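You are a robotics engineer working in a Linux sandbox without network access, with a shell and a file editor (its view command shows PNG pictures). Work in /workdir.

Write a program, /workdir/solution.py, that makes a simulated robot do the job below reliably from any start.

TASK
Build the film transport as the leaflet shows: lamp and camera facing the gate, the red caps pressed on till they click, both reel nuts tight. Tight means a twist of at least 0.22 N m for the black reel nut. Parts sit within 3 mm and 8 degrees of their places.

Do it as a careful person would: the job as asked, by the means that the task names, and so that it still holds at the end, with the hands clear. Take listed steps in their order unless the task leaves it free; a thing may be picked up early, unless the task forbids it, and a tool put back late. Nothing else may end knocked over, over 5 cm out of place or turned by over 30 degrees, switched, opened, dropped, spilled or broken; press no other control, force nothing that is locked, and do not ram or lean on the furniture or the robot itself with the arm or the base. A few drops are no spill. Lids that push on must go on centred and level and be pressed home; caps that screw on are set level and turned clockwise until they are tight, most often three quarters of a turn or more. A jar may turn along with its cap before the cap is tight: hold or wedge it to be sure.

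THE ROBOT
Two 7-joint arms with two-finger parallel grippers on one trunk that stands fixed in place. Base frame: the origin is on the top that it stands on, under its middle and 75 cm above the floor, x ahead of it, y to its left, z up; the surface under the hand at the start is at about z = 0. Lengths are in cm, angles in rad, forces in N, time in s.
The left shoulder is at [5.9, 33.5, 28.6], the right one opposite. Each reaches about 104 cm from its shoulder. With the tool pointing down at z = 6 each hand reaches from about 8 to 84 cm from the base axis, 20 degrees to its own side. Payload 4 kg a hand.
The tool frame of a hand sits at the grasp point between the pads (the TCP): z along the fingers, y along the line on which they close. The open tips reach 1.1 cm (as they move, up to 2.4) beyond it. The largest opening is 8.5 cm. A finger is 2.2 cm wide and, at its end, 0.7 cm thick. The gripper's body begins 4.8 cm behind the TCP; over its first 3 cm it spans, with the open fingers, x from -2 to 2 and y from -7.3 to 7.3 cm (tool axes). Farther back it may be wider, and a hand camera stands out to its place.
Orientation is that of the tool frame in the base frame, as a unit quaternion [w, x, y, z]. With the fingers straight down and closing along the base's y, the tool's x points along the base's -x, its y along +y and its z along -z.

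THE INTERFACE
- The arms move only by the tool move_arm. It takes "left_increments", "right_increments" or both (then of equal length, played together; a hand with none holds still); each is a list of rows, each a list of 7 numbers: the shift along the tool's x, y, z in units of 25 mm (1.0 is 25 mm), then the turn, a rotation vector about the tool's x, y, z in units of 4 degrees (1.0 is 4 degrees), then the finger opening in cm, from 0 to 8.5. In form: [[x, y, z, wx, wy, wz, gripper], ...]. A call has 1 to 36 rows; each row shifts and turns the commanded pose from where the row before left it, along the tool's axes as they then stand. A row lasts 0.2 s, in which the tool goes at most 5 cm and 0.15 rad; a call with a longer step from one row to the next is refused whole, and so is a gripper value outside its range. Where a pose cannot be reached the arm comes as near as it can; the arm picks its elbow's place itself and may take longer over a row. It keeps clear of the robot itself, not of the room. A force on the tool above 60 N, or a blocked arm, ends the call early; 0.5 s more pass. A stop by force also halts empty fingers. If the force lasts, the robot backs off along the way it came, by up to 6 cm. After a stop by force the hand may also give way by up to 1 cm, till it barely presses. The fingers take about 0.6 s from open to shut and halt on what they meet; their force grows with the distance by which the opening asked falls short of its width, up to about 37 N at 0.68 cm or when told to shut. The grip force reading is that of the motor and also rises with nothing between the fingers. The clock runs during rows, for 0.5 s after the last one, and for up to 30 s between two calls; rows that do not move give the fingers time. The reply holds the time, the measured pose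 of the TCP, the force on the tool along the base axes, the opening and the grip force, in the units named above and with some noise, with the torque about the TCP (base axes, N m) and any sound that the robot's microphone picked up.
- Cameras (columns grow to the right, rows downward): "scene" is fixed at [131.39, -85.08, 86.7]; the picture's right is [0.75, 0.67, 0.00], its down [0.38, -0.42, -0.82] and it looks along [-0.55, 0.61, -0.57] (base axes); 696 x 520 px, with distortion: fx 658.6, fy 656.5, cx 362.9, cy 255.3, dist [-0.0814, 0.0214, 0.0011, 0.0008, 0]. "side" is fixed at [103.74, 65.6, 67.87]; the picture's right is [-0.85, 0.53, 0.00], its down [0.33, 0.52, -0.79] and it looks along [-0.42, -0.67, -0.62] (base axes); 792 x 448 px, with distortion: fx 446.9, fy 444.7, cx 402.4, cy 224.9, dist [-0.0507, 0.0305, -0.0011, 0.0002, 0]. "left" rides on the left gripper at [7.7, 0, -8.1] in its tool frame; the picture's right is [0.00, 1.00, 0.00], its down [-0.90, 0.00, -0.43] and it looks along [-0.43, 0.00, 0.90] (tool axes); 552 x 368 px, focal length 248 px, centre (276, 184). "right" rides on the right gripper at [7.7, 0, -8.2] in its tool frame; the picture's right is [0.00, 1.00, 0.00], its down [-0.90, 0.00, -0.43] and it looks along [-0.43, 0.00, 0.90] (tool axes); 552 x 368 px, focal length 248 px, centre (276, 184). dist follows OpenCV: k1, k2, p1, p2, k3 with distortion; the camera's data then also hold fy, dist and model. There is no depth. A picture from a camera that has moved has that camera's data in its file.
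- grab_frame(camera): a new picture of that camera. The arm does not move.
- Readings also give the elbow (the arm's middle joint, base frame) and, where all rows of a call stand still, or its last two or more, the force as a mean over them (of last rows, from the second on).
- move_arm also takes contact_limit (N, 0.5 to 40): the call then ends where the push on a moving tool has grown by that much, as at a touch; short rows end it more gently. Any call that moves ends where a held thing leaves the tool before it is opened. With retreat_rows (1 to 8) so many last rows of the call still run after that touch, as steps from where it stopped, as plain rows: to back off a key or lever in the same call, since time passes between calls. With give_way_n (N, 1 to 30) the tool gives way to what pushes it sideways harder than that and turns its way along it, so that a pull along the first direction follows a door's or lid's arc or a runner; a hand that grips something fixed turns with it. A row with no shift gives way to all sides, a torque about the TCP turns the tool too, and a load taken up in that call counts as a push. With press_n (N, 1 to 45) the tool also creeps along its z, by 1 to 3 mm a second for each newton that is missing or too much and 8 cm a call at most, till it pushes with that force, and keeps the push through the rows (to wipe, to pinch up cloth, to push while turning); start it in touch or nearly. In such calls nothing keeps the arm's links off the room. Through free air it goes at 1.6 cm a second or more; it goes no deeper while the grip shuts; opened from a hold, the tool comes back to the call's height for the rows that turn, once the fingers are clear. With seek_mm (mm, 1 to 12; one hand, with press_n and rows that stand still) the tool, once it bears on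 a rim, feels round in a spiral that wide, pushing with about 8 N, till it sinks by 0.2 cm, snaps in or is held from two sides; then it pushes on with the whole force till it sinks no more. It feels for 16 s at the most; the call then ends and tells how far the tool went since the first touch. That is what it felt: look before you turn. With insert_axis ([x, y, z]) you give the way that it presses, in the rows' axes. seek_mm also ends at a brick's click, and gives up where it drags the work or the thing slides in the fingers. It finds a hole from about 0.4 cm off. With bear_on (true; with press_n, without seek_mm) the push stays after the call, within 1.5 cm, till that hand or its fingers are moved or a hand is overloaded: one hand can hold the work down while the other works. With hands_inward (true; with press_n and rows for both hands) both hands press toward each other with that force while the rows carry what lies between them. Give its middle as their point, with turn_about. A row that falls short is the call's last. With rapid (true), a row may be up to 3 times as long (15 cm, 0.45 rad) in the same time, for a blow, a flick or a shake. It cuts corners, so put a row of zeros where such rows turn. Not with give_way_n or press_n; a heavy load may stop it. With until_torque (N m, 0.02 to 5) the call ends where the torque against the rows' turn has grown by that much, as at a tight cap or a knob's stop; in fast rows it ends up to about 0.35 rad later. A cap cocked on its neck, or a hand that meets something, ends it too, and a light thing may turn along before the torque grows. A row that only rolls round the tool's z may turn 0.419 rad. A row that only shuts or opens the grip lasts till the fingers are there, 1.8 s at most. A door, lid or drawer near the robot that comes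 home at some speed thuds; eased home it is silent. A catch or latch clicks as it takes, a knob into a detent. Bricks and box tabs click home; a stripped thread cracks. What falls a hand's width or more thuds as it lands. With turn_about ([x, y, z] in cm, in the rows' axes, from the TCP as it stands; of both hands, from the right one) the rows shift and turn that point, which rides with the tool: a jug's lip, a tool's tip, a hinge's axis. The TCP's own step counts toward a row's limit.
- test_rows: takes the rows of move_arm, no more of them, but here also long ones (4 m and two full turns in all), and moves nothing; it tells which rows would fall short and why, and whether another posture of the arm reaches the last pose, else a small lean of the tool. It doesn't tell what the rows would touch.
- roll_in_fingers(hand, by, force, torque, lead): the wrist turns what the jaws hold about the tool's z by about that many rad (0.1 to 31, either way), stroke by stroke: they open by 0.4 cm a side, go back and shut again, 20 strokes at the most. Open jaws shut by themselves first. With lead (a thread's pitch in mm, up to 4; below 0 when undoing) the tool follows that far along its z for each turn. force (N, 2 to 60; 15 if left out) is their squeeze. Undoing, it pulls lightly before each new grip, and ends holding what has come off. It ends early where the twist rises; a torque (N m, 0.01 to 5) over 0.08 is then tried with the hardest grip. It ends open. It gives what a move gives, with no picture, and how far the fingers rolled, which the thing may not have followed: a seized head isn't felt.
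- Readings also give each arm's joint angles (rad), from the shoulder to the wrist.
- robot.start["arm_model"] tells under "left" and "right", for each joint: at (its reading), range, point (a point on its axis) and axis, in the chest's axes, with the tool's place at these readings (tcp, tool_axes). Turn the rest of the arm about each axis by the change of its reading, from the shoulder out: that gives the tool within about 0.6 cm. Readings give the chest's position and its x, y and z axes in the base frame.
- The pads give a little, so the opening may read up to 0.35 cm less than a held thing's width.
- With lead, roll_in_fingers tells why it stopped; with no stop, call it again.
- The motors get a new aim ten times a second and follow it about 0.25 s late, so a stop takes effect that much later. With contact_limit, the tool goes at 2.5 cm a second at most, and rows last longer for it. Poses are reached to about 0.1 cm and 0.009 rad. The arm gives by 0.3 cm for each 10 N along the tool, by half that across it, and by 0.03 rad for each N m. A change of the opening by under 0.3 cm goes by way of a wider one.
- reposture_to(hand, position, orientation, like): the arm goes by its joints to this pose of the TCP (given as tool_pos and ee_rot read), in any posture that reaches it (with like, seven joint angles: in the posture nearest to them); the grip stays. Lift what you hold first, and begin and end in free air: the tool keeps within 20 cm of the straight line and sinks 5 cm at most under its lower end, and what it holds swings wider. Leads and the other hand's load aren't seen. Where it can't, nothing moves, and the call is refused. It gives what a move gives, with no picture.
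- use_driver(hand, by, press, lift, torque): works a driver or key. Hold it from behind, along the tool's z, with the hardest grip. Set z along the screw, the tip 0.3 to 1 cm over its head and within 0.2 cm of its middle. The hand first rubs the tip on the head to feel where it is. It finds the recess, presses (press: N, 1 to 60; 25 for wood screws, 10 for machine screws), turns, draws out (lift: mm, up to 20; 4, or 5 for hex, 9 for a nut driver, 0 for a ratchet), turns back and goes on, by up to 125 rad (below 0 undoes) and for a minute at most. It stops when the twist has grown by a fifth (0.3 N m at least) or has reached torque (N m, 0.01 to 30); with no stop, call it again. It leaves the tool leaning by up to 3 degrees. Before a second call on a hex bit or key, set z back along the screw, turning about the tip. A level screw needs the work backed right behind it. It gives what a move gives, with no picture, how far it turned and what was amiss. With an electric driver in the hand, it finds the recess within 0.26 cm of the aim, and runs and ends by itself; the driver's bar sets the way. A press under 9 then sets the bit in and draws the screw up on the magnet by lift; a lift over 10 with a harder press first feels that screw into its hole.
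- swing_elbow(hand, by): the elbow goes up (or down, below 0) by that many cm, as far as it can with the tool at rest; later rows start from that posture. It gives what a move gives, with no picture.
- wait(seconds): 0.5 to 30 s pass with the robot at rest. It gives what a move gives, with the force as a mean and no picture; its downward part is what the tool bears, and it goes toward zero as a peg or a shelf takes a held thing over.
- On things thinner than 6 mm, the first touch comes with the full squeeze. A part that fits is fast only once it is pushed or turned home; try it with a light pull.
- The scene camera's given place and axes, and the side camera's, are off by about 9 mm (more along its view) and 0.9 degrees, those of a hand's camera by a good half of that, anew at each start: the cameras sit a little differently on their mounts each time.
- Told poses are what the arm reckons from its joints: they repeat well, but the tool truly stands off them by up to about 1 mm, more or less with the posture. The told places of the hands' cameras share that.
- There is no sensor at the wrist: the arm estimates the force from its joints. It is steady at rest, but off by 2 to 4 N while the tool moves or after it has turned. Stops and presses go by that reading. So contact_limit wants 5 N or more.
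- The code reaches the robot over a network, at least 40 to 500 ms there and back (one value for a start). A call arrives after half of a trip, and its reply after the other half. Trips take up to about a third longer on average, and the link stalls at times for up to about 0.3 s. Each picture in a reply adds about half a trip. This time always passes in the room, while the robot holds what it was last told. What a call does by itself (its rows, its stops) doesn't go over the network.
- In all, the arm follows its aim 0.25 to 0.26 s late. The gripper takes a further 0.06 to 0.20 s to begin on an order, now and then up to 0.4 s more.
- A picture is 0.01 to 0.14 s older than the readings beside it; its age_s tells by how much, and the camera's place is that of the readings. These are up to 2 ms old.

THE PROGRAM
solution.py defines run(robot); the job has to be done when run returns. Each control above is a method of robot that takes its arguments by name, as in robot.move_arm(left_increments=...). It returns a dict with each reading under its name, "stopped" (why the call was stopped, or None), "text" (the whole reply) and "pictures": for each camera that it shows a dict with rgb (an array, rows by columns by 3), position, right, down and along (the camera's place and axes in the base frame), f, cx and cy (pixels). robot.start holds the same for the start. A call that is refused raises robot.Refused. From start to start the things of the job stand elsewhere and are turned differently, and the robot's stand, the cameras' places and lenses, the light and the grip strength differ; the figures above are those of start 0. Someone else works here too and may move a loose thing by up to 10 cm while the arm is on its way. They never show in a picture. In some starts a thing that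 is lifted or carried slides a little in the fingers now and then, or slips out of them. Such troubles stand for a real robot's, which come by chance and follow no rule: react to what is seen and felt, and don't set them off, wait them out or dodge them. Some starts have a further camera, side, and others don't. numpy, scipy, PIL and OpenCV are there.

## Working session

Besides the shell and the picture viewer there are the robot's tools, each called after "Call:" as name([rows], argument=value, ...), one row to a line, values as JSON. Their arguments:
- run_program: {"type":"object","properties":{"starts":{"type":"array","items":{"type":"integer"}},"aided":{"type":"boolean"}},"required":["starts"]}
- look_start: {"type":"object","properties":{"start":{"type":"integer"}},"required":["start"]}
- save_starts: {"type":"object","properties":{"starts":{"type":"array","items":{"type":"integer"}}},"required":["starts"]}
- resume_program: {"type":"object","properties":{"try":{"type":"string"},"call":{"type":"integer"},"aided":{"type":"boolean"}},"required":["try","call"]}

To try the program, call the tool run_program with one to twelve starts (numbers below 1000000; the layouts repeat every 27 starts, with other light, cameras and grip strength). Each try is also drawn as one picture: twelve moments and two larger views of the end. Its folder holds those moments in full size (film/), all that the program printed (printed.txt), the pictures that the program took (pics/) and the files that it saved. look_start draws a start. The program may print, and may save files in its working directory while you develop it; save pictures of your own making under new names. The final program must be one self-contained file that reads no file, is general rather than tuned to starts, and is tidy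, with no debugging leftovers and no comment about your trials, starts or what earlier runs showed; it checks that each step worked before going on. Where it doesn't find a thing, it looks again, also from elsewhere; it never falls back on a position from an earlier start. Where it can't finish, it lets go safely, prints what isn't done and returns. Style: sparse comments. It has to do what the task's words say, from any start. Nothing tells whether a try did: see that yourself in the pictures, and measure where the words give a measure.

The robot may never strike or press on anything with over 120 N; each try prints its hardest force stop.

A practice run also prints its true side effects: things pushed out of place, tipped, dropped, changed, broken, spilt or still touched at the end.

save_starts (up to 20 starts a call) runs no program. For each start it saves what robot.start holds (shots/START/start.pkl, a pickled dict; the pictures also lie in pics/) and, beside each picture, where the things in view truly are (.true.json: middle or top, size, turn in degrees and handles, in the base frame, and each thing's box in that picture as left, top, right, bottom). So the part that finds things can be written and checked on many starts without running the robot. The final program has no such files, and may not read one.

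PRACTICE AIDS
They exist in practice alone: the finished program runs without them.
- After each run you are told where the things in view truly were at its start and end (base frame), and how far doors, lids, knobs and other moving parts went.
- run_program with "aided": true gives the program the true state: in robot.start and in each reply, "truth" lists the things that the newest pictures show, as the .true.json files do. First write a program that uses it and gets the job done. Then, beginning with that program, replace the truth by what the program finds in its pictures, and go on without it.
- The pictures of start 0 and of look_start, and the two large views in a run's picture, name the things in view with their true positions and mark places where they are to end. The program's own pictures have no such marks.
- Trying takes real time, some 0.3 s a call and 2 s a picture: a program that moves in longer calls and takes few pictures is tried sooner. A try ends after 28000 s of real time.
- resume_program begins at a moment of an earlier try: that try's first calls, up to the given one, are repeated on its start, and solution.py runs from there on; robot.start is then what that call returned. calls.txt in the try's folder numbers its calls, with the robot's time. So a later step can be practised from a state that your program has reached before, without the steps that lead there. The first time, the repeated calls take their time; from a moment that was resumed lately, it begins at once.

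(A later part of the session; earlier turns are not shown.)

```bash
cd /workdir && cat src/a_geometry.py src/c_vision.py
```

```text
"""Builds the film transport: finds the parts with the hand cameras and fits them in the leaflet's order.

Lengths are in cm. Poses are 4 x 4 matrices.
"""
import itertools
from dataclasses import dataclass
from functools import lru_cache

import cv2
import numpy as np
from scipy.optimize import least_squares
from scipy.spatial.transform import Rotation

X, Y, Z = np.eye(3)
rad = np.radians


# ---------------------------------------------------------------- geometry

def unit(v):
    return v / (np.linalg.norm(v, axis=-1, keepdims=True) + 1e-12)


def rot(vector):
    return Rotation.from_rotvec(vector).as_matrix()


def rotvec(matrix):
    return Rotation.from_matrix(matrix).as_rotvec()


def angle(a, b):
    return np.arccos(np.clip(np.sum(unit(a) * unit(b), -1), -1, 1))


def swing(a, b):
    """The shortest rotation vector that takes direction a to b."""
    return unit(np.cross(a, b)) * angle(a, b)[..., None]


def wrap(a):
    return (a + np.pi) % (2 * np.pi) - np.pi


def pose(position=(0, 0, 0), rotation=np.eye(3)):
    position = np.asarray(position, float)
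    T = np.zeros(np.broadcast_shapes(position.shape[:-1], rotation.shape[:-2]) + (4, 4))
    T[..., :3, :3], T[..., :3, 3], T[..., 3, 3] = rotation, position, 1
    return T


def shifted(T, by):
    return pose(T[..., :3, 3] + by, T[..., :3, :3])


def inverse(T):
    return np.linalg.inv(T)


def turned(T, vectors):
    return vectors @ np.swapaxes(T[..., :3, :3], -1, -2)


def moved(T, points):
    return turned(T, points) + (T[:3, 3] if T.ndim == 2 else T[..., None, :3, 3])


def spaced(half, step):
    n = max(1, int(round(2 * half / step)))
    return (np.arange(n) + 0.5) / n * 2 * half - half


def covering(half, step):
    return np.linspace(-half, half, int(np.ceil(2 * half / step)) + 1)


class Solid:
    """A box, or with `axis` a cylinder. A flat one is a mark on a face, such as the mouth of a hole."""

    def __init__(self, centre, half, colour=None, axis=None):
        self.centre, self.half = np.array(centre, float), np.array(half, float)
        self.colour, self.axis = colour, axis
        self.flat = self.half.min() == 0
        if axis is not None:
            self.across = [(axis + 1) % 3, (axis + 2) % 3]
            self.radius, self.along = self.half[self.across[0]], np.eye(3)[axis]

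    def ring(self, step):
        a = spaced(np.pi, min(step / self.radius, np.pi / 6))
        out = np.zeros((len(a), 3))
        out[:, self.across] = np.c_[np.cos(a), np.sin(a)]
        return out

    def edges(self, step):
        """Points on the sharp edges, with their tangents."""
        rows = []
        if self.axis is None:
            for i in np.flatnonzero(self.half > 0.12):
                for corner in sorted(set(itertools.product(*[(-h, h) for h in self.half * (np.arange(3) != i)]))):
                    rows += [np.r_[corner + t * np.eye(3)[i], np.eye(3)[i]] for t in spaced(self.half[i], step)]
        else:
            ring = self.ring(step)
            for end in sorted({-self.half[self.axis], self.half[self.axis]}):
                rows += list(np.c_[ring * self.radius + end * self.along, np.cross(self.along, ring)])
        rows = np.array(rows)
        return rows[:, :3] + self.centre, rows[:, 3:]

    def flanks(self, eye, step):
        """Points on the two lines that bound a cylinder as it is seen from `eye`."""
        to_eye = (eye - self.centre) * (1 - self.along)
        cos = np.minimum(self.radius / (np.linalg.norm(to_eye, axis=-1, keepdims=True) + 1e-9), 1)
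        near, side = unit(to_eye) * cos, np.cross(self.along, unit(to_eye)) * np.sqrt(1 - cos ** 2)
        line = self.centre + np.outer(spaced(self.half[self.axis], step), self.along)
        return np.concatenate([line + (self.radius * (cos < 1) * (near + s * side))[..., None, :] for s in (-1, 1)], -2)

    def skin(self, step, spread=covering):
        """Points all over the surface."""
        faces = []
        for i in range(3) if self.axis is None else [self.axis]:
            grid = [sorted({-h, h}) if j == i else spread(h, step) for j, h in enumerate(self.half)]
            if not self.flat or self.half[i] == 0:
                faces.append(np.array(list(itertools.product(*grid))))
        if self.axis is not None:
            faces[0] = faces[0][np.linalg.norm(faces[0][:, self.across], axis=1) < 0.9 * self.radius]
            if not self.flat:
                faces += [self.ring(step) * self.radius + t * self.along for t in spread(self.half[self.axis], step)]
        return np.concatenate(faces) + self.centre

    def distance(self, points):
        q = np.abs(points - self.centre)
        if self.axis is None:
            q = q - self.half
        else:
            q = np.stack([np.linalg.norm(q[..., self.across], axis=-1) - self.radius,
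                          q[..., self.axis] - self.half[self.axis]], -1)
        return np.linalg.norm(np.maximum(q, 0), axis=-1) + np.minimum(q.max(-1), 0)

    def hides(self, points, eye, grow):
        p, d = points - self.centre, eye - points + 1e-9
        first, last = 0.0, 1.0
        for i in range(3) if self.axis is None else [self.axis]:
            middle, span = -p[..., i] / d[..., i], (self.half[i] + grow) / np.abs(d[..., i])
            first, last = np.maximum(first, middle - span), np.minimum(last, middle + span)
        if self.axis is not None:
            i, j = self.across
            square = d[..., i] ** 2 + d[..., j] ** 2
            middle = -(p[..., i] * d[..., i] + p[..., j] * d[..., j]) / square
            span = middle ** 2 - (p[..., i] ** 2 + p[..., j] ** 2 - (self.radius + grow) ** 2) / square
            span = np.sqrt(np.maximum(span, 0))
            first, last = np.maximum(first, middle - span), np.minimum(last, middle + span)
        return first < last


def box(x, y, z, colour=None):
    """Each extent is a (low, high) pair, or a half width about zero."""
    limits = np.array([e if isinstance(e, tuple) else (-e, e) for e in (x, y, z)], float)
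    return Solid(limits.mean(1), np.abs(limits[:, 1] - limits[:, 0]) / 2, colour)


def drum(radius, low, high, colour=None, at=(0, 0)):
    return Solid((*at, (low + high) / 2), (radius, radius, (high - low) / 2), colour, 2)


def barrel(radius, low, high, height, colour=None):
    return Solid((0, (low + high) / 2, height), (radius, (high - low) / 2, radius), colour, 1)


class Shape:
    """A rigid body made of solids."""

    def __init__(self, *solids, step=0.3):
        self.step = step
        self.solids = [s for s in solids if not s.flat]
        self.points, self.tangents = (np.concatenate(a) for a in zip(*[s.edges(step) for s in solids]))
        self.round = [s for s in self.solids if s.axis is not None and s.half[s.axis] > 0.15]
        for s in self.round:
            self.tangents = np.r_[self.tangents, np.tile(s.along, (2 * len(spaced(s.half[s.axis], step)), 1))]
        self.skin = np.concatenate([s.skin(1.6 * step) for s in self.solids])
        self.size = np.linalg.norm(self.skin, axis=1).max()
        self.patches = []
        for s in solids:
            spots = s.skin(1.8 * step, spaced)
            for other in solids:
                if other is not s and (not s.flat or (other.flat and other.half.max() < s.half.max())):
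                    spots = spots[other.distance(spots) > 0.08]
            if s.colour and len(spots):
                self.patches.append((s.colour, spots))

    def distance(self, points):
        return np.min([s.distance(points) for s in self.solids], 0)

    def hides(self, points, eye, grow=-0.02):
        return np.any([s.hides(points, eye, grow) for s in self.solids], 0)

    def outline(self, eye):
        """Edge points for an eye (or several) in the body's frame, and which of them it sees."""
        points = np.broadcast_to(self.points, eye.shape[:-1] + self.points.shape)
        points = np.concatenate([points] + [s.flanks(eye, self.step) for s in self.round], -2)
        return points, ~self.hides(points, eye[..., None, :])


@dataclass(eq=False)
class Body:
    """A shape somewhere in the room."""
    shape: Shape
    pose: np.ndarray

    @property
    def position(self):
        return self.pose[:3, 3]

    def distance(self, points):
        return self.shape.distance(moved(inverse(self.pose), points))

    def hides(self, points, eye):
        local = inverse(self.pose)
        return self.shape.hides(moved(local, points), moved(local, eye), -0.06)

    def between(self, eye, point, margin):
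        along = np.clip((self.position - point) @ unit(eye - point), 0, np.linalg.norm(eye - point))
        return np.linalg.norm(point + along * unit(eye - point) - self.position) < self.shape.size + margin


# ---------------------------------------------------------------- pictures

def sample(image, uv):
    uv = np.asarray(uv, np.float32)
    flat = np.full((-(-uv[..., 0].size // 512) * 512 + 512, 2), -9, np.float32)
    flat[:uv[..., 0].size] = uv.reshape(-1, 2)
    values = cv2.remap(image, flat.reshape(-1, 512, 2), None, cv2.INTER_LINEAR)
    return values.reshape((-1,) + image.shape[2:])[:uv[..., 0].size].reshape(uv.shape[:-1] + image.shape[2:])


def blur(image, sigma):
    return cv2.GaussianBlur(np.asarray(image, np.float32), (0, 0), sigma)


def ramp(value, low, high):
    return np.clip((value - low) / (high - low), 0, 1)


class View:
    """A picture from a hand camera, with what its own fingers cover."""

    def __init__(self, picture, camera, opening):
        self.rgb, self.camera, self.opening = np.asarray(picture["rgb"], np.uint8), camera, opening
        self.focal, self.middle = picture["f"], np.array([picture["cx"], picture["cy"]]) - 0.5
        self.told = told_pose(picture)
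        self.tool = self.told @ inverse(camera.mount)
        self.place()

    def place(self):
        self.pose = self.told @ self.camera.correction
        self.free = np.zeros(self.rgb.shape[:2], np.uint8)
        self.free[3:-3, 3:-3] = 255
        for solid in finger_solids(self.opening):
            hull = cv2.convexHull(self.project(moved(self.tool, solid.skin(99))).astype(np.int32))
            cv2.fillConvexPoly(self.free, hull, 0)
            cv2.polylines(self.free, [hull], True, 0, 5)
        self.brightness = np.median(self.rgb.max(-1)[self.free > 0])

    @property
    def eye(self):
        return self.pose[:3, 3]

    def local(self, points):
        return (points - self.eye) @ self.pose[:3, :3]

    def project(self, points):
        q = self.local(points)
        return q[..., :2] / np.maximum(q[..., 2:], 0.1) * self.focal + self.middle

    def scale(self, point):
        """Pixels per cm at a point."""
        return self.focal / max(self.local(point)[2], 1)

    def shows(self, points, blockers=()):
        shown = sample(self.free, self.project(points)) == 255
        for body in blockers:
            shown &= ~body.hides(points, self.eye)
        return shown

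    def across(self, points, tangents):
        """Where edge points appear, and the edge's normal there."""
        uv = self.project(points)
        t = unit(self.project(points + 0.01 * tangents) - uv)
        return uv, np.stack([t[..., 1], -t[..., 0]], -1)

    def pull(self, points, normals):
        """How a point's shift along a normal in the picture depends on its shift in the room."""
        q = self.local(points)
        g = np.c_[normals, -np.sum(normals * q[:, :2], 1) / q[:, 2]] * self.focal / q[:, 2:]
        return g @ self.pose[:3, :3].T

    def edge_strength(self, uv, normals):
        gx, gy, level = (sample(image, uv) for image in slopes(self))
        nx, ny = normals[..., :1], normals[..., 1:]
        return (np.linalg.norm(gx * nx + gy * ny, axis=-1) - np.linalg.norm(gx * ny - gy * nx, axis=-1)) / (5 + level)

    def colours(self, points=None):
        """Hue, saturation, and brightness against the rest of the picture, at some points or in every pixel."""
        rgb = self.rgb if points is None else sample(self.rgb, self.project(points))
        rgb = np.float32(rgb * self.camera.gains / self.brightness)
        return cv2.cvtColor(rgb.reshape(1, -1, 3), cv2.COLOR_RGB2HSV).reshape(rgb.shape) if rgb.size else rgb

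    def line_strength(self, uv, normals):
        return sample(red_lines(self), uv)


def told_pose(picture):
    u, _, vt = np.linalg.svd(np.c_[picture["right"], picture["down"], picture["along"]])
    return pose(picture["position"], u @ vt)


@lru_cache(8)
def slopes(view):
    image = blur(view.rgb, 0.6)
    level = 0.07 * blur(image.max(-1), 2)
    return cv2.Sobel(image, -1, 1, 0, scale=1 / 8), cv2.Sobel(image, -1, 0, 1, scale=1 / 8), level


@lru_cache(8)
def edge_field(view):
    """Per pixel, an edge's direction as the cosine and sine of twice its angle, and its clearness."""
    gx, gy, level = slopes(view)
    xx, yy, xy = (np.einsum("ijk,ijk->ij", a, b) for a, b in ((gx, gx), (gy, gy), (gx, gy)))
    clearness = ramp(np.sqrt(xx + yy) / (5 + level), 0.25, 1) * (view.free > 0)
    return np.dstack([xx - yy, 2 * xy, xx + yy]) * (clearness / (xx + yy + 1e-6))[..., None]


@lru_cache(8)
def red_lines(view):
    red, green = view.rgb[..., 0] + 5.0, view.rgb[..., 1] + 5.0
    redness = np.log(red / green)
    return blur((blur(green, 1.9) - blur(green, 0.8)) / 5 * ramp(blur(redness, 1) - blur(redness, 4), 0.01, 0.03), 0.5)


def nearest_peaks(strength, uv, normals, reach):
    """Looks along each normal for the feature: its offset in pixels and how clear it is, from 0 to 1."""
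    offsets = np.arange(-np.ceil(2 * reach) - 1, np.ceil(2 * reach) + 2) / 2
    r = strength(uv[:, None] + offsets[:, None] * normals[:, None], normals[:, None])
    before, here, after = r[:, :-2], r[:, 1:-1], r[:, 2:]
    peak = np.where((here >= before) & (here > after), np.maximum(here, 0), 0)
    pick = np.arange(len(uv)), np.argmax(np.sqrt(peak) * np.exp(-(offsets[1:-1] / reach) ** 2), 1)
    bend = np.minimum(before[pick] - 2 * here[pick] + after[pick], -1e-6)
    fine = np.clip(0.25 * (before[pick] - after[pick]) / bend, -0.25, 0.25)
    return offsets[1:-1][pick[1]] + fine, ramp(peak[pick], 0.2, 1)


def robust_step(jacobian, offsets, weights, width, stiffness, strain):
    """The step that best closes the offsets, against a prior with this stiffness and present strain."""
    step = np.zeros(jacobian.shape[1])
    for scale in (2 * width, width, width):
        w = weights / (1 + ((offsets - jacobian @ step) / scale) ** 2)
        step = np.linalg.solve(jacobian.T @ (jacobian * w[:, None]) + stiffness,
                               jacobian.T @ (w * offsets) - stiffness @ strain)
    return step


def nudged(T, step):
    return pose(T[:3, 3] + step[:3], rot(step[3:]) @ T[:3, :3])


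def difference(T, reference):
    return np.r_[T[:3, 3] - reference[:3, 3], rotvec(T[:3, :3] @ reference[:3, :3].T)]


def springs(shift, turn, axes=np.eye(3)):
    """The stiffness of a prior that allows these shifts along and turns about the axes."""
    both = np.kron(np.eye(2), axes)
    return both @ np.diag(1 / np.r_[np.ones(3) * shift, np.ones(3) * turn] ** 2) @ both.T


# ---------------------------------------------------------------- the deck, and the cameras' true places

def film_path_marks():
    points, tangents = [], []
    for side in (-1, 1):
        corners = np.c_[FILM_PATH * (1, side), np.full(len(FILM_PATH), DECK_TOP)]
        for a, b in zip(corners, corners[1:]):
            for t in spaced(np.linalg.norm(b - a) / 2 - 0.1, 0.35):
                points.append((a + b) / 2 + t * unit(b - a))
                tangents.append(unit(b - a))
    return np.array(points), np.array(tangents)


PATH_MARKS = film_path_marks()
RIM_MARKS = tuple(np.concatenate(a) for a in zip(*[rim.edges(0.4) for rim in POCKET_RIMS]))


def spot_deck(view):
    """Roughly where the deck is: a warm rectangle on the cold mat."""
    xs, ys = np.arange(30, 85, 0.25), np.arange(-38, 38, 0.25)
    grid = np.stack(np.meshgrid(xs, ys, [DECK_TOP], indexing="ij"), -1)[:, :, 0]
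    shown = view.shows(grid)
    warmth = sample(blur(np.log((view.rgb[..., 0] + 5.0) / (view.rgb[..., 2] + 5.0)), 1), view.project(grid))
    cold, warm = np.percentile(warmth[shown], [15, 85])
    warmth = np.float32(shown * np.clip((2 * warmth - cold - warm) / (warm - cold + 1e-6) * 2, -1, 1))
    window = np.stack(np.meshgrid(*[np.arange(-88, 89) / 4] * 2, [0], indexing="ij"), -1)[:, :, 0]
    found = []
    for yaw in rad(np.arange(-24, 25, 2)):
        beyond = (np.abs(window @ rot(Z * yaw)) - DECK.half)[..., :2].max(-1)
        template = np.select([beyond < -3, beyond < 0, beyond < 2.5], [0.2, 1, -1])
        match = cv2.filter2D(warmth, -1, template, borderType=cv2.BORDER_CONSTANT)
        i, j = np.unravel_index(match.argmax(), match.shape)
        found.append((match[i, j], xs[i], ys[j], yaw))
    _, x, y, yaw = max(found)
    return pose((x, y, 0), rot(Z * yaw))


def deck_matches(view, deck, reach, blockers=()):
    """The deck's marks that a view shows: points in the deck's frame, where they appear, normals and weights."""
    found = []
    for (points, tangents), strength in ((PATH_MARKS, view.line_strength), (RIM_MARKS, view.edge_strength)):
        shown = view.shows(moved(deck, points), blockers)
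        uv, normals = view.across(moved(deck, points[shown]), turned(deck, tangents[shown]))
        offsets, weights = nearest_peaks(strength, uv, normals, reach)
        found.append((points[shown], uv + offsets[:, None] * normals, normals, weights))
    return [np.concatenate(a) for a in zip(*found)]


def fit_deck(view, guess, stiffness, reaches, blockers=()):
    """The deck's pose as one view has it, and how many of its marks agree."""
    deck = guess
    for reach in reaches:
        points, uv, normals, weights = deck_matches(view, deck, reach, blockers)
        points = moved(deck, points)
        offsets, g = np.sum((uv - view.project(points)) * normals, 1), view.pull(points, normals)
        deck = nudged(deck, robust_step(np.c_[g, np.cross(points - deck[:3, 3], g)], offsets, weights, reach / 4,
                                        stiffness, difference(deck, guess)))
    return deck, np.sum(weights * (np.abs(offsets) < 0.7))


class Camera:
    """A hand camera: its told mount, the correction to that, and its colour balance."""

    def __init__(self, mount):
        self.mount, self.correction, self.gains = mount, np.eye(4), np.ones(3, np.float32)
        self.close_errors = []

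    def calibrate(self, views):
        """Solves for the correction from several views of the deck. Returns the deck's pose, or None."""
        seen = []
        for view in views:
            deck, agreeing = fit_deck(view, spot_deck(view), springs(1, (0.01, 0.01, 0.03)), (12, 9, 6, 4, 3, 2, 2))
            if agreeing > 70:
                seen.append((view, deck, deck_matches(view, deck, 1.5)))
        if len(seen) < len(views) - 1:
            return None
        start = seen[0][1]
        guess = pose(start[:3, 3] * (1, 1, 0), rot(Z * rotvec(start[:3, :3])[2]))

        def unpack(x):
            return nudged(np.eye(4), x[:6]), nudged(guess, np.r_[x[6:8], 0, 0, 0, x[8]]), x[9:].reshape(-1, 6)

        def misfit(x):
            correction, deck, slack = unpack(x)
            rows = [x[:3] / 0.6, x[3:6] / 0.012, slack[:, :3].ravel() / 0.03, slack[:, 3:].ravel() / 0.001]
            for (view, _, (points, uv, normals, weights)), s in zip(seen, slack):
                view.pose = nudged(view.told @ correction, s)
                rows.append(np.arcsinh(weights * np.sum((uv - view.project(moved(deck, points))) * normals, 1) / 0.4))
            return np.concatenate(rows)

        self.correction, deck, _ = unpack(least_squares(misfit, np.zeros(9 + 6 * len(seen)), x_scale="jac").x)
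        for view in views:
            view.place()
        bare = moved(deck, box((-3, 1), 6, (DECK_TOP, DECK_TOP)).skin(0.5))
        colour = np.median(np.concatenate([sample(v.rgb, v.project(bare))[v.shows(bare)] for v, _, _ in seen]), 0)
        self.gains = np.float32(DECK_COLOUR / colour * colour.mean() / DECK_COLOUR.mean())
        return deck
```

```bash
cd /workdir && cat src/f_plan.py; cat summ.py; cat show.py; cat dev.py; cat t4.py; ls runs | tail -30; df -h . | tail -1
```

```text
# ---------------------------------------------------------------- choosing a grasp

TRAVEL_HEIGHT = 10.5


@lru_cache(None)
def fingers(opening, wider=0.0):
    return Shape(*finger_solids(opening, wider), step=0.6)


def spins(step=15):
    return pose(rotation=rot(np.outer(rad(np.arange(0, 360, step)), Z)))


def likenesses(kind, T):
    """The poses that look the same as T."""
    if kind.round:
        T = T @ pose(rotation=rot(Z * np.arctan2(T[2, 1], T[2, 0] + 0.02))) @ spins()
    return np.reshape([T @ likeness for likeness in kind.likenesses], (-1, 4, 4))


@lru_cache(None)
def grasps(kind):
    """Tool poses in a part's frame, with the width held and a cost that grows as the hold gets slighter."""
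    found = []
    for face, axis, cost in kind.holds:
        closing, width, half = np.eye(3)[axis], 2 * face.half[axis], face.half[2 if axis < 2 else 0]
        tip, hand = tip_reach(width), fingers(width + 0.5)
        spots = face.centre + np.array(list(itertools.product(*[spaced(h, h / 4 + 1e-3) for h in face.half * (1 - closing)])))
        anchors, asides = ([0], [-0.9, -0.45, 0, 0.45, 0.9]) if half < 1.5 else ([1.1 - half, 0, half - 1.1], [0])
        depths = np.linspace(-0.3, min(half, 1.3), 9 if kind.round else 5)
        approaches = [X] if axis == 2 else rot(np.outer(rad(np.arange(-180, 180, 7.5)), closing)) @ -Z
        for z, way in itertools.product(approaches, [1] if kind.round else [1, -1]):
            axes = np.c_[np.cross(way * closing, z), way * closing, z]
            G = pose([face.centre + anchor * Z + axes @ (aside, 0, depth - tip)
                      for anchor, aside, depth in itertools.product(anchors, asides, depths)], axes)
            local = moved(inverse(G), spots)
            inside = np.minimum(1.1 - np.abs(local[..., 0]), tip - local[..., 2])
            share = ramp(inside, 0, 0.4).mean(1) * max(1, half / 1.3) * max(1, face.half[int(axis != 1)] / 0.9)
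            free = hand.distance(moved(inverse(G), kind.shape.skin[::2])).min(1) > 0.1
            costs = cost + 2.5 * np.maximum(1 - share, 0) + np.interp(np.abs(local[..., 0].mean(1)) * (half < 1.5 or 0.4), (0, 0.45, 0.9), (0, 0.4, 3))
            found += [(T, width, c) for T, c in zip(G[free & (share > 0.25)], costs[free & (share > 0.25)])]
    return [np.array(column) for column in zip(*found)]


def leaflet_gap(bench, arm, T):
    leaflet, (elbow, wrist) = bench.fixtures()[1], arm.joints(T, np.c_[[-0.45, 0, 0.45]])
    links = np.r_[np.linspace(arm.shoulder, elbow, 15), np.linspace(elbow, wrist, 12)]
    return min(leaflet.distance(links).min() - 5, leaflet.distance(moved(T, np.r_[HAND_BODY.skin, fingers(OPEN).skin])).min())


class Clutter:
    """What a hand has to keep clear of."""

    def __init__(self, bench, *but):
        self.bench, self.ground = bench, Body(Shape(TABLE, MAT, step=50), bench.deck)
        self.points = np.concatenate([moved(body.pose, body.shape.skin) for body in bench.bodies(*but)])

    def crowding(self, arm, T, width, spares=(2.0, 0.9, 0.5)):
        """A cost for gripping or letting go at a pose, and the opening to come and go with."""
        points = moved(inverse(T), self.points[np.linalg.norm(self.points - T[:3, 3], axis=1) < 17])
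        body = min(HAND_BODY.distance(points).min(initial=9), self.ground.distance(moved(T, HAND_BODY.skin)).min(),
                   leaflet_gap(self.bench, arm, T) - 0.7)
        if body < 0.5:
            return np.inf, OPEN
        points = points[(np.abs(points[:, 1]) < 9) & (np.abs(points[:, 0]) < 7)]
        points = np.concatenate([points - rise * T[2, :3] for rise in (0, 1.2, 3)])
        choices = []
        for extra, spare in enumerate(spares):
            hand = fingers(width, min(spare, OPEN - width))
            gap, ground = hand.distance(points).min(initial=9), self.ground.distance(moved(T, hand.skin)).min()
            cost = 0.8 * extra ** 2 + 2 * ramp(gap, 0.7, 0.1) ** 2 + np.interp(ground, (0, 0.1, 0.25), (5, 1, 0)) + ramp(body, 2, 0.5)
            choices.append((cost if gap > 0.12 and ground > 0 else np.inf, min(width + spare, OPEN)))
            if cost < 0.8 * (extra + 1) ** 2:
                break
        return min(choices)


@dataclass
class Transfer:
    """One arm's way to take a part and set it down at `goal`."""
    arm: Arm
    part: Part
    cost: float
    grasp: np.ndarray
    width: float
    likeness: np.ndarray
    goal: np.ndarray
    openings: list


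def plan_transfer(arm, part, goals, clutter, reaches, goal_costs=0.0, most_lean=1.0, variety=0.0, limit=np.inf):
    """The cheapest transfer to any of the goal poses, or None. Only promising grasps get the costly checks."""
    G, widths, costs = grasps(part.kind)
    ends, tables, openings = (likenesses(part.kind, part.pose), goals), [], ({}, {})
    for poses, extra, lean in zip(ends, (0.0, goal_costs), (1.0, most_lean)):
        table = np.full((len(poses), len(G)), np.inf)
        i, g = np.nonzero((poses[:, 2, :3] @ G[:, :3, 2].T < -np.cos(lean)) & np.isfinite(costs))
        T = poses[i] @ G[g]
        corners = [np.c_[np.full(len(g), x), y * (widths[g] / 2 + 0.75), tip_reach(widths[g])]
                   for x in (-1.1, 1.1) for y in (-1, 1)]
        aground = clutter.ground.distance(moved(T, np.stack(corners, 1))).min(1) < 0
        table[i, g] = np.where(aground, np.inf, arm.strain(T))
        tables.append(table + (extra + np.random.uniform(0, variety, len(poses)))[:, None])
        costs = np.where(np.isfinite(table.min(0)), costs, np.inf)
    for _ in range(2500):
        totals = costs + tables[0].min(0) + tables[1].min(0)
        g = totals.argmin()
        if not totals[g] < limit:
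            return None
        picks = [table[:, g].argmin() for table in tables]
        for i, poses, table, opening in zip(picks, ends, tables, openings):
            if (i, g) not in opening:
                cost, opening[i, g] = clutter.crowding(arm, poses[i] @ G[g], widths[g])
                table[i, g] += cost
                break
        else:
            short = [end for end in (0, 1) if not reaches(arm, ends[end][picks[end]] @ G[g])]
            if not short:
                return Transfer(arm, part, totals[g], G[g], widths[g], inverse(part.pose) @ ends[0][picks[0]],
                                goals[picks[1]], [opening[i, g] for i, opening in zip(picks, openings)])
            for end in short:
                alike = np.einsum("sab,gbc,ac->sg", ends[end][:, :3, :3], G[:, :3, :3], (ends[end][picks[end]] @ G[g])[:3, :3],
                                  optimize=True)
                tables[end][alike > 1 + 2 * np.cos(rad(12))] = np.inf


def best_transfer(arms, part, goals, clutter, limit=np.inf, **limits):
    best = None
    for arm in sorted(arms, key=lambda arm: -arm.side * part.position[1]):
        best = plan_transfer(arm, part, goals, clutter, limit=best.cost - 0.3 if best else limit, **limits) or best
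    return best


def free_spots(bench, part, near):
    """Roomy spots on the mat close to a point, with their costs."""
    spots = moved(bench.deck, box((-9, 14), 29, (MAT_TOP + 0.5, MAT_TOP + 0.5)).skin(2.0))
    room = np.min([body.distance(spots) for body in bench.bodies(part)], 0) - part.shape.size
    costs = np.linalg.norm(spots - near, axis=1) / 12 + 2 * ramp(room, 5, 1) + 20 * np.maximum(1 - room, 0)
    found = []
    for _ in range(5):
        found.append((spots[costs.argmin()], costs.min()))
        costs[np.linalg.norm(spots - found[-1][0], axis=1) < 6] = np.inf
    return found


def awkwardness(arms, clutter, T):
    """A cost for coming at a lying part from its top end, as it takes to stand it up."""
    way = unit(-T[:3, 2] * (1, 1, 0))
    hands = [(arm, hand_pose(T[:3, 3] + 2.5 * (Z - way), np.arctan2(way[1], way[0]) + flip, np.cross(way, Z) * rad(50)))
             for arm in arms for flip in (0, np.pi)]
    return min([arm.strain(H) + clutter.crowding(arm, H, 3.0)[0] for arm, H in hands if arm.strain(H) < 7], default=np.inf)


def staging_point(bench, part):
    return np.array([min(part.position[0], 54), bench.deck[1, 3] + 26 * np.sign(part.position[1] - bench.deck[1, 3]), 0])


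def plan_set_down(arms, bench, part, rests, **limits):
    """A transfer to a free spot on the mat. A small part that is turned over may have to be let go just above it."""
    clutter, goals, costs = Clutter(bench, part), [], []
    for (spot, cost), rest, spin in itertools.product(free_spots(bench, part, staging_point(bench, part)), rests, spins(20)):
        goal = likenesses(part.kind, standing(part.kind, spot[:2], spin[:3, :3] @ rest, MAT_TOP))
        if abs(rest[2, 2]) < 0.5:
            cost += awkwardness(arms, clutter, goal[0])
        for T, height in itertools.product(goal[::12 if part.kind.round else 1], (0, 0.35, 0.7)):
            if np.isfinite(cost) and (height == 0 or part.shape.size < 1.8):
                goals.append(shifted(T, height * Z))
                costs.append(cost + 2 * height)
    if goals:
        return best_transfer(arms, part, np.array(goals), clutter, goal_costs=np.array(costs), **limits)


def plan_step(arms, bench, part, place, fair_cost, **limits):
    """The next transfer, if there is one, and whether it fits the part.

    Where that is too hard, it stands the part up, lays it handily, or clears it or a neighbour away.
    """
    upright, *others = rest_turns(part.kind)
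    stages = [[upright], [rest for rest in others if abs(rest[2, 2]) < 0.5]][part.kind is PLATE:]
    for limit in (fair_cost, np.inf):
        transfer = best_transfer(arms, part, likenesses(part.kind, bench.deck @ place.pose), Clutter(bench, part),
                                 limit, most_lean=1.0 if part.kind is PLATE else 0.6, **limits)
        if transfer:
            return transfer, True
        for rests in stages:
            transfer = plan_set_down(arms, bench, part, rests, limit=limit, **limits)
            if transfer:
                return transfer, False
    gaps = {other: other.distance(moved(part.pose, 0.9 * part.shape.skin)).min() for other in bench.loose()}
    for other in sorted(gaps, key=gaps.get):
        if not transfer and other.kind.holds and gaps[other] < 3:
            transfer = plan_set_down(arms, bench, other, rest_turns(other.kind)[other.kind is PLATE:], **limits)
    return transfer, False


def plan_nudge(arms, bench, part, variety):
    """An arm, a pose for its shut fingers and the shift with which they push a part into the open, or None."""
    clutter, skin, hand = Clutter(bench, part), moved(part.pose, part.shape.skin), fingers(0.0)
    bodies, best, least = bench.bodies(part), None, np.inf
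    centre = np.r_[moved(part.pose, part.shape.solids[0].centre)[:2], skin[:, 2].min()]
    for yaw in rad(np.arange(0, 360, 15)):
        across, way, _ = rot(Z * yaw).T
        gaps = [min(body.distance(skin + 0.3 * Z + length * way).min() for body in bodies) for length in range(6)]
        for arm, lean, aside in itertools.product(arms, (0, 0.3), (0, -0.7, 0.7)):
            tip = hand_pose(centre + aside * across + (0.25 + lean) * Z, yaw, rot(Z * arm.bearing(part.pose)) @ -Y * lean)
            starts = shifted(tip @ pose(-tip_reach(0) * Z), np.outer(np.arange(0, 8, 0.15), -way))
            start = starts[np.argmax(hand.distance(moved(inverse(starts), skin)).min(1) > 0.25)]
            for length, T in itertools.product((2, 3, 5), start @ spins(180)):
                beyond = part.position + (length + 0.6 * part.shape.size) * way
                safe = bench.level(beyond) == bench.level(centre) and TABLE.distance(moved(inverse(bench.deck), beyond) * (1, 1, 0)) <= 0
                if not safe or min(gaps[:length + 1]) < min(gaps[0], 0.2) - 0.05:
                    continue
                cost = 6 * ramp(gaps[length], 3, 0) + length / 4 + np.linalg.norm(beyond - staging_point(bench, part)) / 2
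                cost += abs(aside) + arm.strain(T) + np.random.uniform(0, variety)
                for shift in range(length + 1):
                    if cost < least:
                        cost += clutter.crowding(arm, shifted(T, shift * way), 0.0, (0.0,))[0] / 2
                if cost < least:
                    best, least = (arm, T, (length + 0.25) * way), cost
    return best


import sys,glob,re,os
pat=sys.argv[2] if len(sys.argv)>2 else r'SETBACK|lost|rearrange|reach '
for d in sorted(glob.glob(f'/workdir/runs/{sys.argv[1]}*' if '_' not in sys.argv[1] else f'/workdir/runs/{sys.argv[1]}'),key=lambda d:int(d.split('start')[1])):
    L=open(d+'/out.txt').read().split('\n')[:-1]; n=lambda k:sum(k in l for l in L)
    print('##',os.path.basename(d),L[-1].split()[0],'found',sum('found' in l for l in L[:[i for i,l in enumerate(L+['=====']) if '=====' in l][0]]),'lowered',n('lowered'),'felt',n('felt'),'resync',n('resync'),open(d+'/printed.txt').read()[:70].strip() if os.path.exists(d+'/printed.txt') else '')
    M=[l for l in L if re.search(pat,l)]; N=int(sys.argv[3]) if len(sys.argv)>3 else 9
    for l in M[:N]: print('  ',l[:int(sys.argv[4]) if len(sys.argv)>4 else 150])
    if len(M)>N: print('   ...',len(M))
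"""show.py RUN_startS PIC [px] : views before a bench dump, with model overlay"""
from sim import *
def show(run,pics,px=26,n=300,back=3):
    V,cams,decks=rviews(run); rows=[]
    for k in pics:
        b,p,pl=loadb(f'runs/{run}/dbg/bench{k:03d}.pkl'); print(k,'deck',b.deck[:2,3],p.kind.name,p.position,'z',p.pose[:3,2],[(q.kind.name,q.position.round(1).tolist(),round(np.degrees(q.tilt))) for q in b.parts if 0<np.linalg.norm(q.position-p.position)<8]); ims=[]
        for i in range(k-back+1,k+1):
            v=V[i]; im,f=crop(v,p.position,px,n)
            if i==k-1: ims.append(im.copy())
            for q in b.parts:
                pp,vis=q.shape.outline(moved(inverse(q.pose),v.eye)); dots(im,f(moved(q.pose,pp[vis])))
            ims.append(im)
        rows.append(np.hstack(ims))
    return rows
if __name__=='__main__':
    rows=[]
    for a in sys.argv[1:]:
        r,p,px=a.split(':'); rows+=show(r,[int(x) for x in p.split(',')],int(px))
    cv2.imwrite('v/a.png',np.vstack(rows))
import glob,pickle,time,sys,os
for f in sorted(glob.glob('/workdir/src/*.py')): exec(compile(open(f).read(),f,'exec'))
from mont import mont
DEBUG=0
def trace(level,*a,part=None,evidence=None,**k):
    if part: part.evidence=evidence
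    if level<=DEBUG: print(*a)
np.set_printoptions(precision=3,suppress=True,linewidth=200)
def toolpose(r,h):
    q=r[h+'_ee_rot']; return pose(r[h+'_tool_pos'],Rotation.from_quat([*q[1:],q[0]]).as_matrix())
def load(run):
    D=pickle.load(open(f'/workdir/runs/{run}/data.pkl','rb')); out={}
    for h in('right','left'):
        cam=Camera(inverse(toolpose(D['start'],h))@told_pose(D['start']['pictures'][h]))
        V=[]
        for hh,t,p,r in D['pics']:
            if hh==h: v=View(p,cam,r[h+'_grip_width']); v.tag=t; v.truth=r.get('truth'); V.append(v)
        deck=cam.calibrate([v for v in V if v.tag=='cal'])
        for v in V: v.place()
        out[h]=(cam,deck,V)
    return D,out
def dots(im,uv,c=(255,0,255),r=14):
    for q in uv:
        if np.abs(q).max()<1e4: cv2.circle(im,(int(q[0]*16),int(q[1]*16)),r,c,-1,cv2.LINE_AA,4)
KN={'film gate':GATE,'pressure plate':PLATE,'scanner camera':CAMERA,'lamp house':LAMP,'brass spacer':SPACER,'white guide roller':WHITE_ROLLER,'green cleaning roller':GREEN_ROLLER,'film sprocket':SPROCKET,'reel platter':PLATTER,'blue film core':BLUE_CORE,'yellow film core':YELLOW_CORE,'black reel nut':NUT}
OFF={CAMERA:1.75,LAMP:.3}
def tpose(t):
    k=KN[t['name']]; R=rot(Z*rad(t['yaw']+180*(k is CAMERA))); return pose(np.array(t['centre'])-R@Y*OFF.get(k,0),R)
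RUNS=['006_start%d'%s for s in(0,1,7,15,25,26)]
def crop(v,c,px=40,n=240):
    uv=v.project(c); s=px/v.scale(c); M=np.array([[s,0,n/2-s*uv[0]],[0,s,n/2-s*uv[1]]])
    return cv2.warpAffine(v.rgb[...,::-1],M,(n,n),flags=cv2.INTER_CUBIC),lambda p:v.project(p)*s+M[:,2]
def overlay(v,k,T,n=240):
    im,f=crop(v,T[:3,3],n/2.6/k.shape.size,n); p,vis=k.shape.outline(moved(inverse(T),v.eye)); dots(im,f(moved(T,p[vis]))); return im
def compare(parts,truth,verbose=True):
    out=[]
    for t in truth:
        k=KN[t['name']]; c=np.array(t['centre'])
        cand=[(np.linalg.norm(moved(p.pose,Y*OFF.get(k,0))-c),i,p) for i,p in enumerate(parts) if p.kind is k]
        if not cand: out.append(f"MISSING {k.name} {c}"); continue
        d,_,p=min(cand); tilt=np.degrees(angle(p.pose[:3,2],Z))
        if k.round and k.half_turn is not None: tilt=min(tilt,180-tilt)
        dy=0
        if not k.round and t['tilt']<3: dy=np.degrees(min(np.linalg.norm(difference(p.pose@S,tpose(t))[3:]) for S in k.likenesses))
        q=p.evidence.quality if hasattr(p,'evidence') else 1
        if d>.25 or abs(tilt-t['tilt'])>4 or dy>3 or q<.48 or verbose: out.append(f"{k.name} {c} d={d:.2f} tilt {tilt:.0f}/{t['tilt']} dyaw {dy:.0f} q={q:.2f} rest={p.resting} nv={len(p.views)}")
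    return out
def pviews(run,pat='.'):
    import re; V=[]
    for p in pickle.load(open(f'/workdir/runs/{run}/pics.pkl','rb')):
        if not re.search(pat,p['tag']): continue
        cam=Camera(p['mount']); cam.correction=p['corr']; cam.gains=p['gains']; T=p['told']
        v=View(dict(rgb=p['rgb'],f=p['focal'],cx=p['middle'][0]+.5,cy=p['middle'][1]+.5,right=T[:3,0],down=T[:3,1],along=T[:3,2],position=T[:3,3]),cam,p['opening']); v.tag=p['tag']; v.deck=p['deck']; v.held=p.get('held'); V.append(v)
    return V
import json
def rpic(f):
    p=json.load(open(f[:-4]+'.json')); p['rgb']=cv2.imread(f)[...,::-1].copy(); return p
def rviews(run,fresh=False):
    """views of a dev run, index = picture number in the log"""
    d=glob.glob(f'/workdir/runs/{run}')[0]; W=pickle.load(open(d+'/widths.pkl','rb')); F=[f for f in sorted(glob.glob(d+'/pics/*.png')) if not os.path.basename(f).startswith('000')]
    cams={};decks={}
    for h in('left','right'):
        m,c,g,decks[h]=pickle.load(open(d+f'/cam_{h}.pkl','rb')); cams[h]=Camera(m)
        if not fresh: cams[h].correction,cams[h].gains=c,g
    class L:
        n=len(W)
        def __getitem__(s,i):
            p=rpic(F[i-1])
            if len(W[i-1])>2: p.update(W[i-1][2])
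            v=View(p,cams[W[i-1][0]],W[i-1][1]); v.hand=W[i-1][0]; v.extra=W[i-1][3:] ; return v
    return L(),cams,decks
from dev import *
import dev
dev.DEBUG=int(sys.argv[1])
ims=[];lab=[]
for run in [f'006_start{s}' for s in sys.argv[2:]] or RUNS:
    D,out=load(run); V=[v for h in out for v in out[h][2] if v.tag in('cal','survey')]
    b=Bench(out['left'][1]); t=time.time(); b.search(V); print(run,len(b.parts),f'{time.time()-t:.1f}s',[(p.position.round(1).tolist(),round(p.evidence.quality,2),round(p.pose[2,2],2)) for p in b.parts if p.kind is RACK])
    for l in compare(b.parts,D['truth'],False): print('  ',l)
    for p in b.parts:
        if p.evidence.quality<.5 or p.kind in(RACK,SPROCKET,WHITE_ROLLER): ims.append(overlay(p.views[0],p.kind,p.pose,180)); lab.append(f'{run[9:]} {p.evidence.quality:.2f}')
mont(ims,8,'v/a.png',1,lab)
012_start25
012_start3
012_start4
012_start6
012_start8
012_start9
013_start111
013_start113
013_start116
013_start119
013_start121
013_start122
013_start124
013_start125
013_start126
013_start127
013_start128
013_start129
014_start139
014_start142
014_start146
014_start147
014_start148
014_start151
014_start152
014_start156
014_start157
014_start158
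014_start159
014_start161
/dev/vda        252G  4.0G   78G   5% /
```

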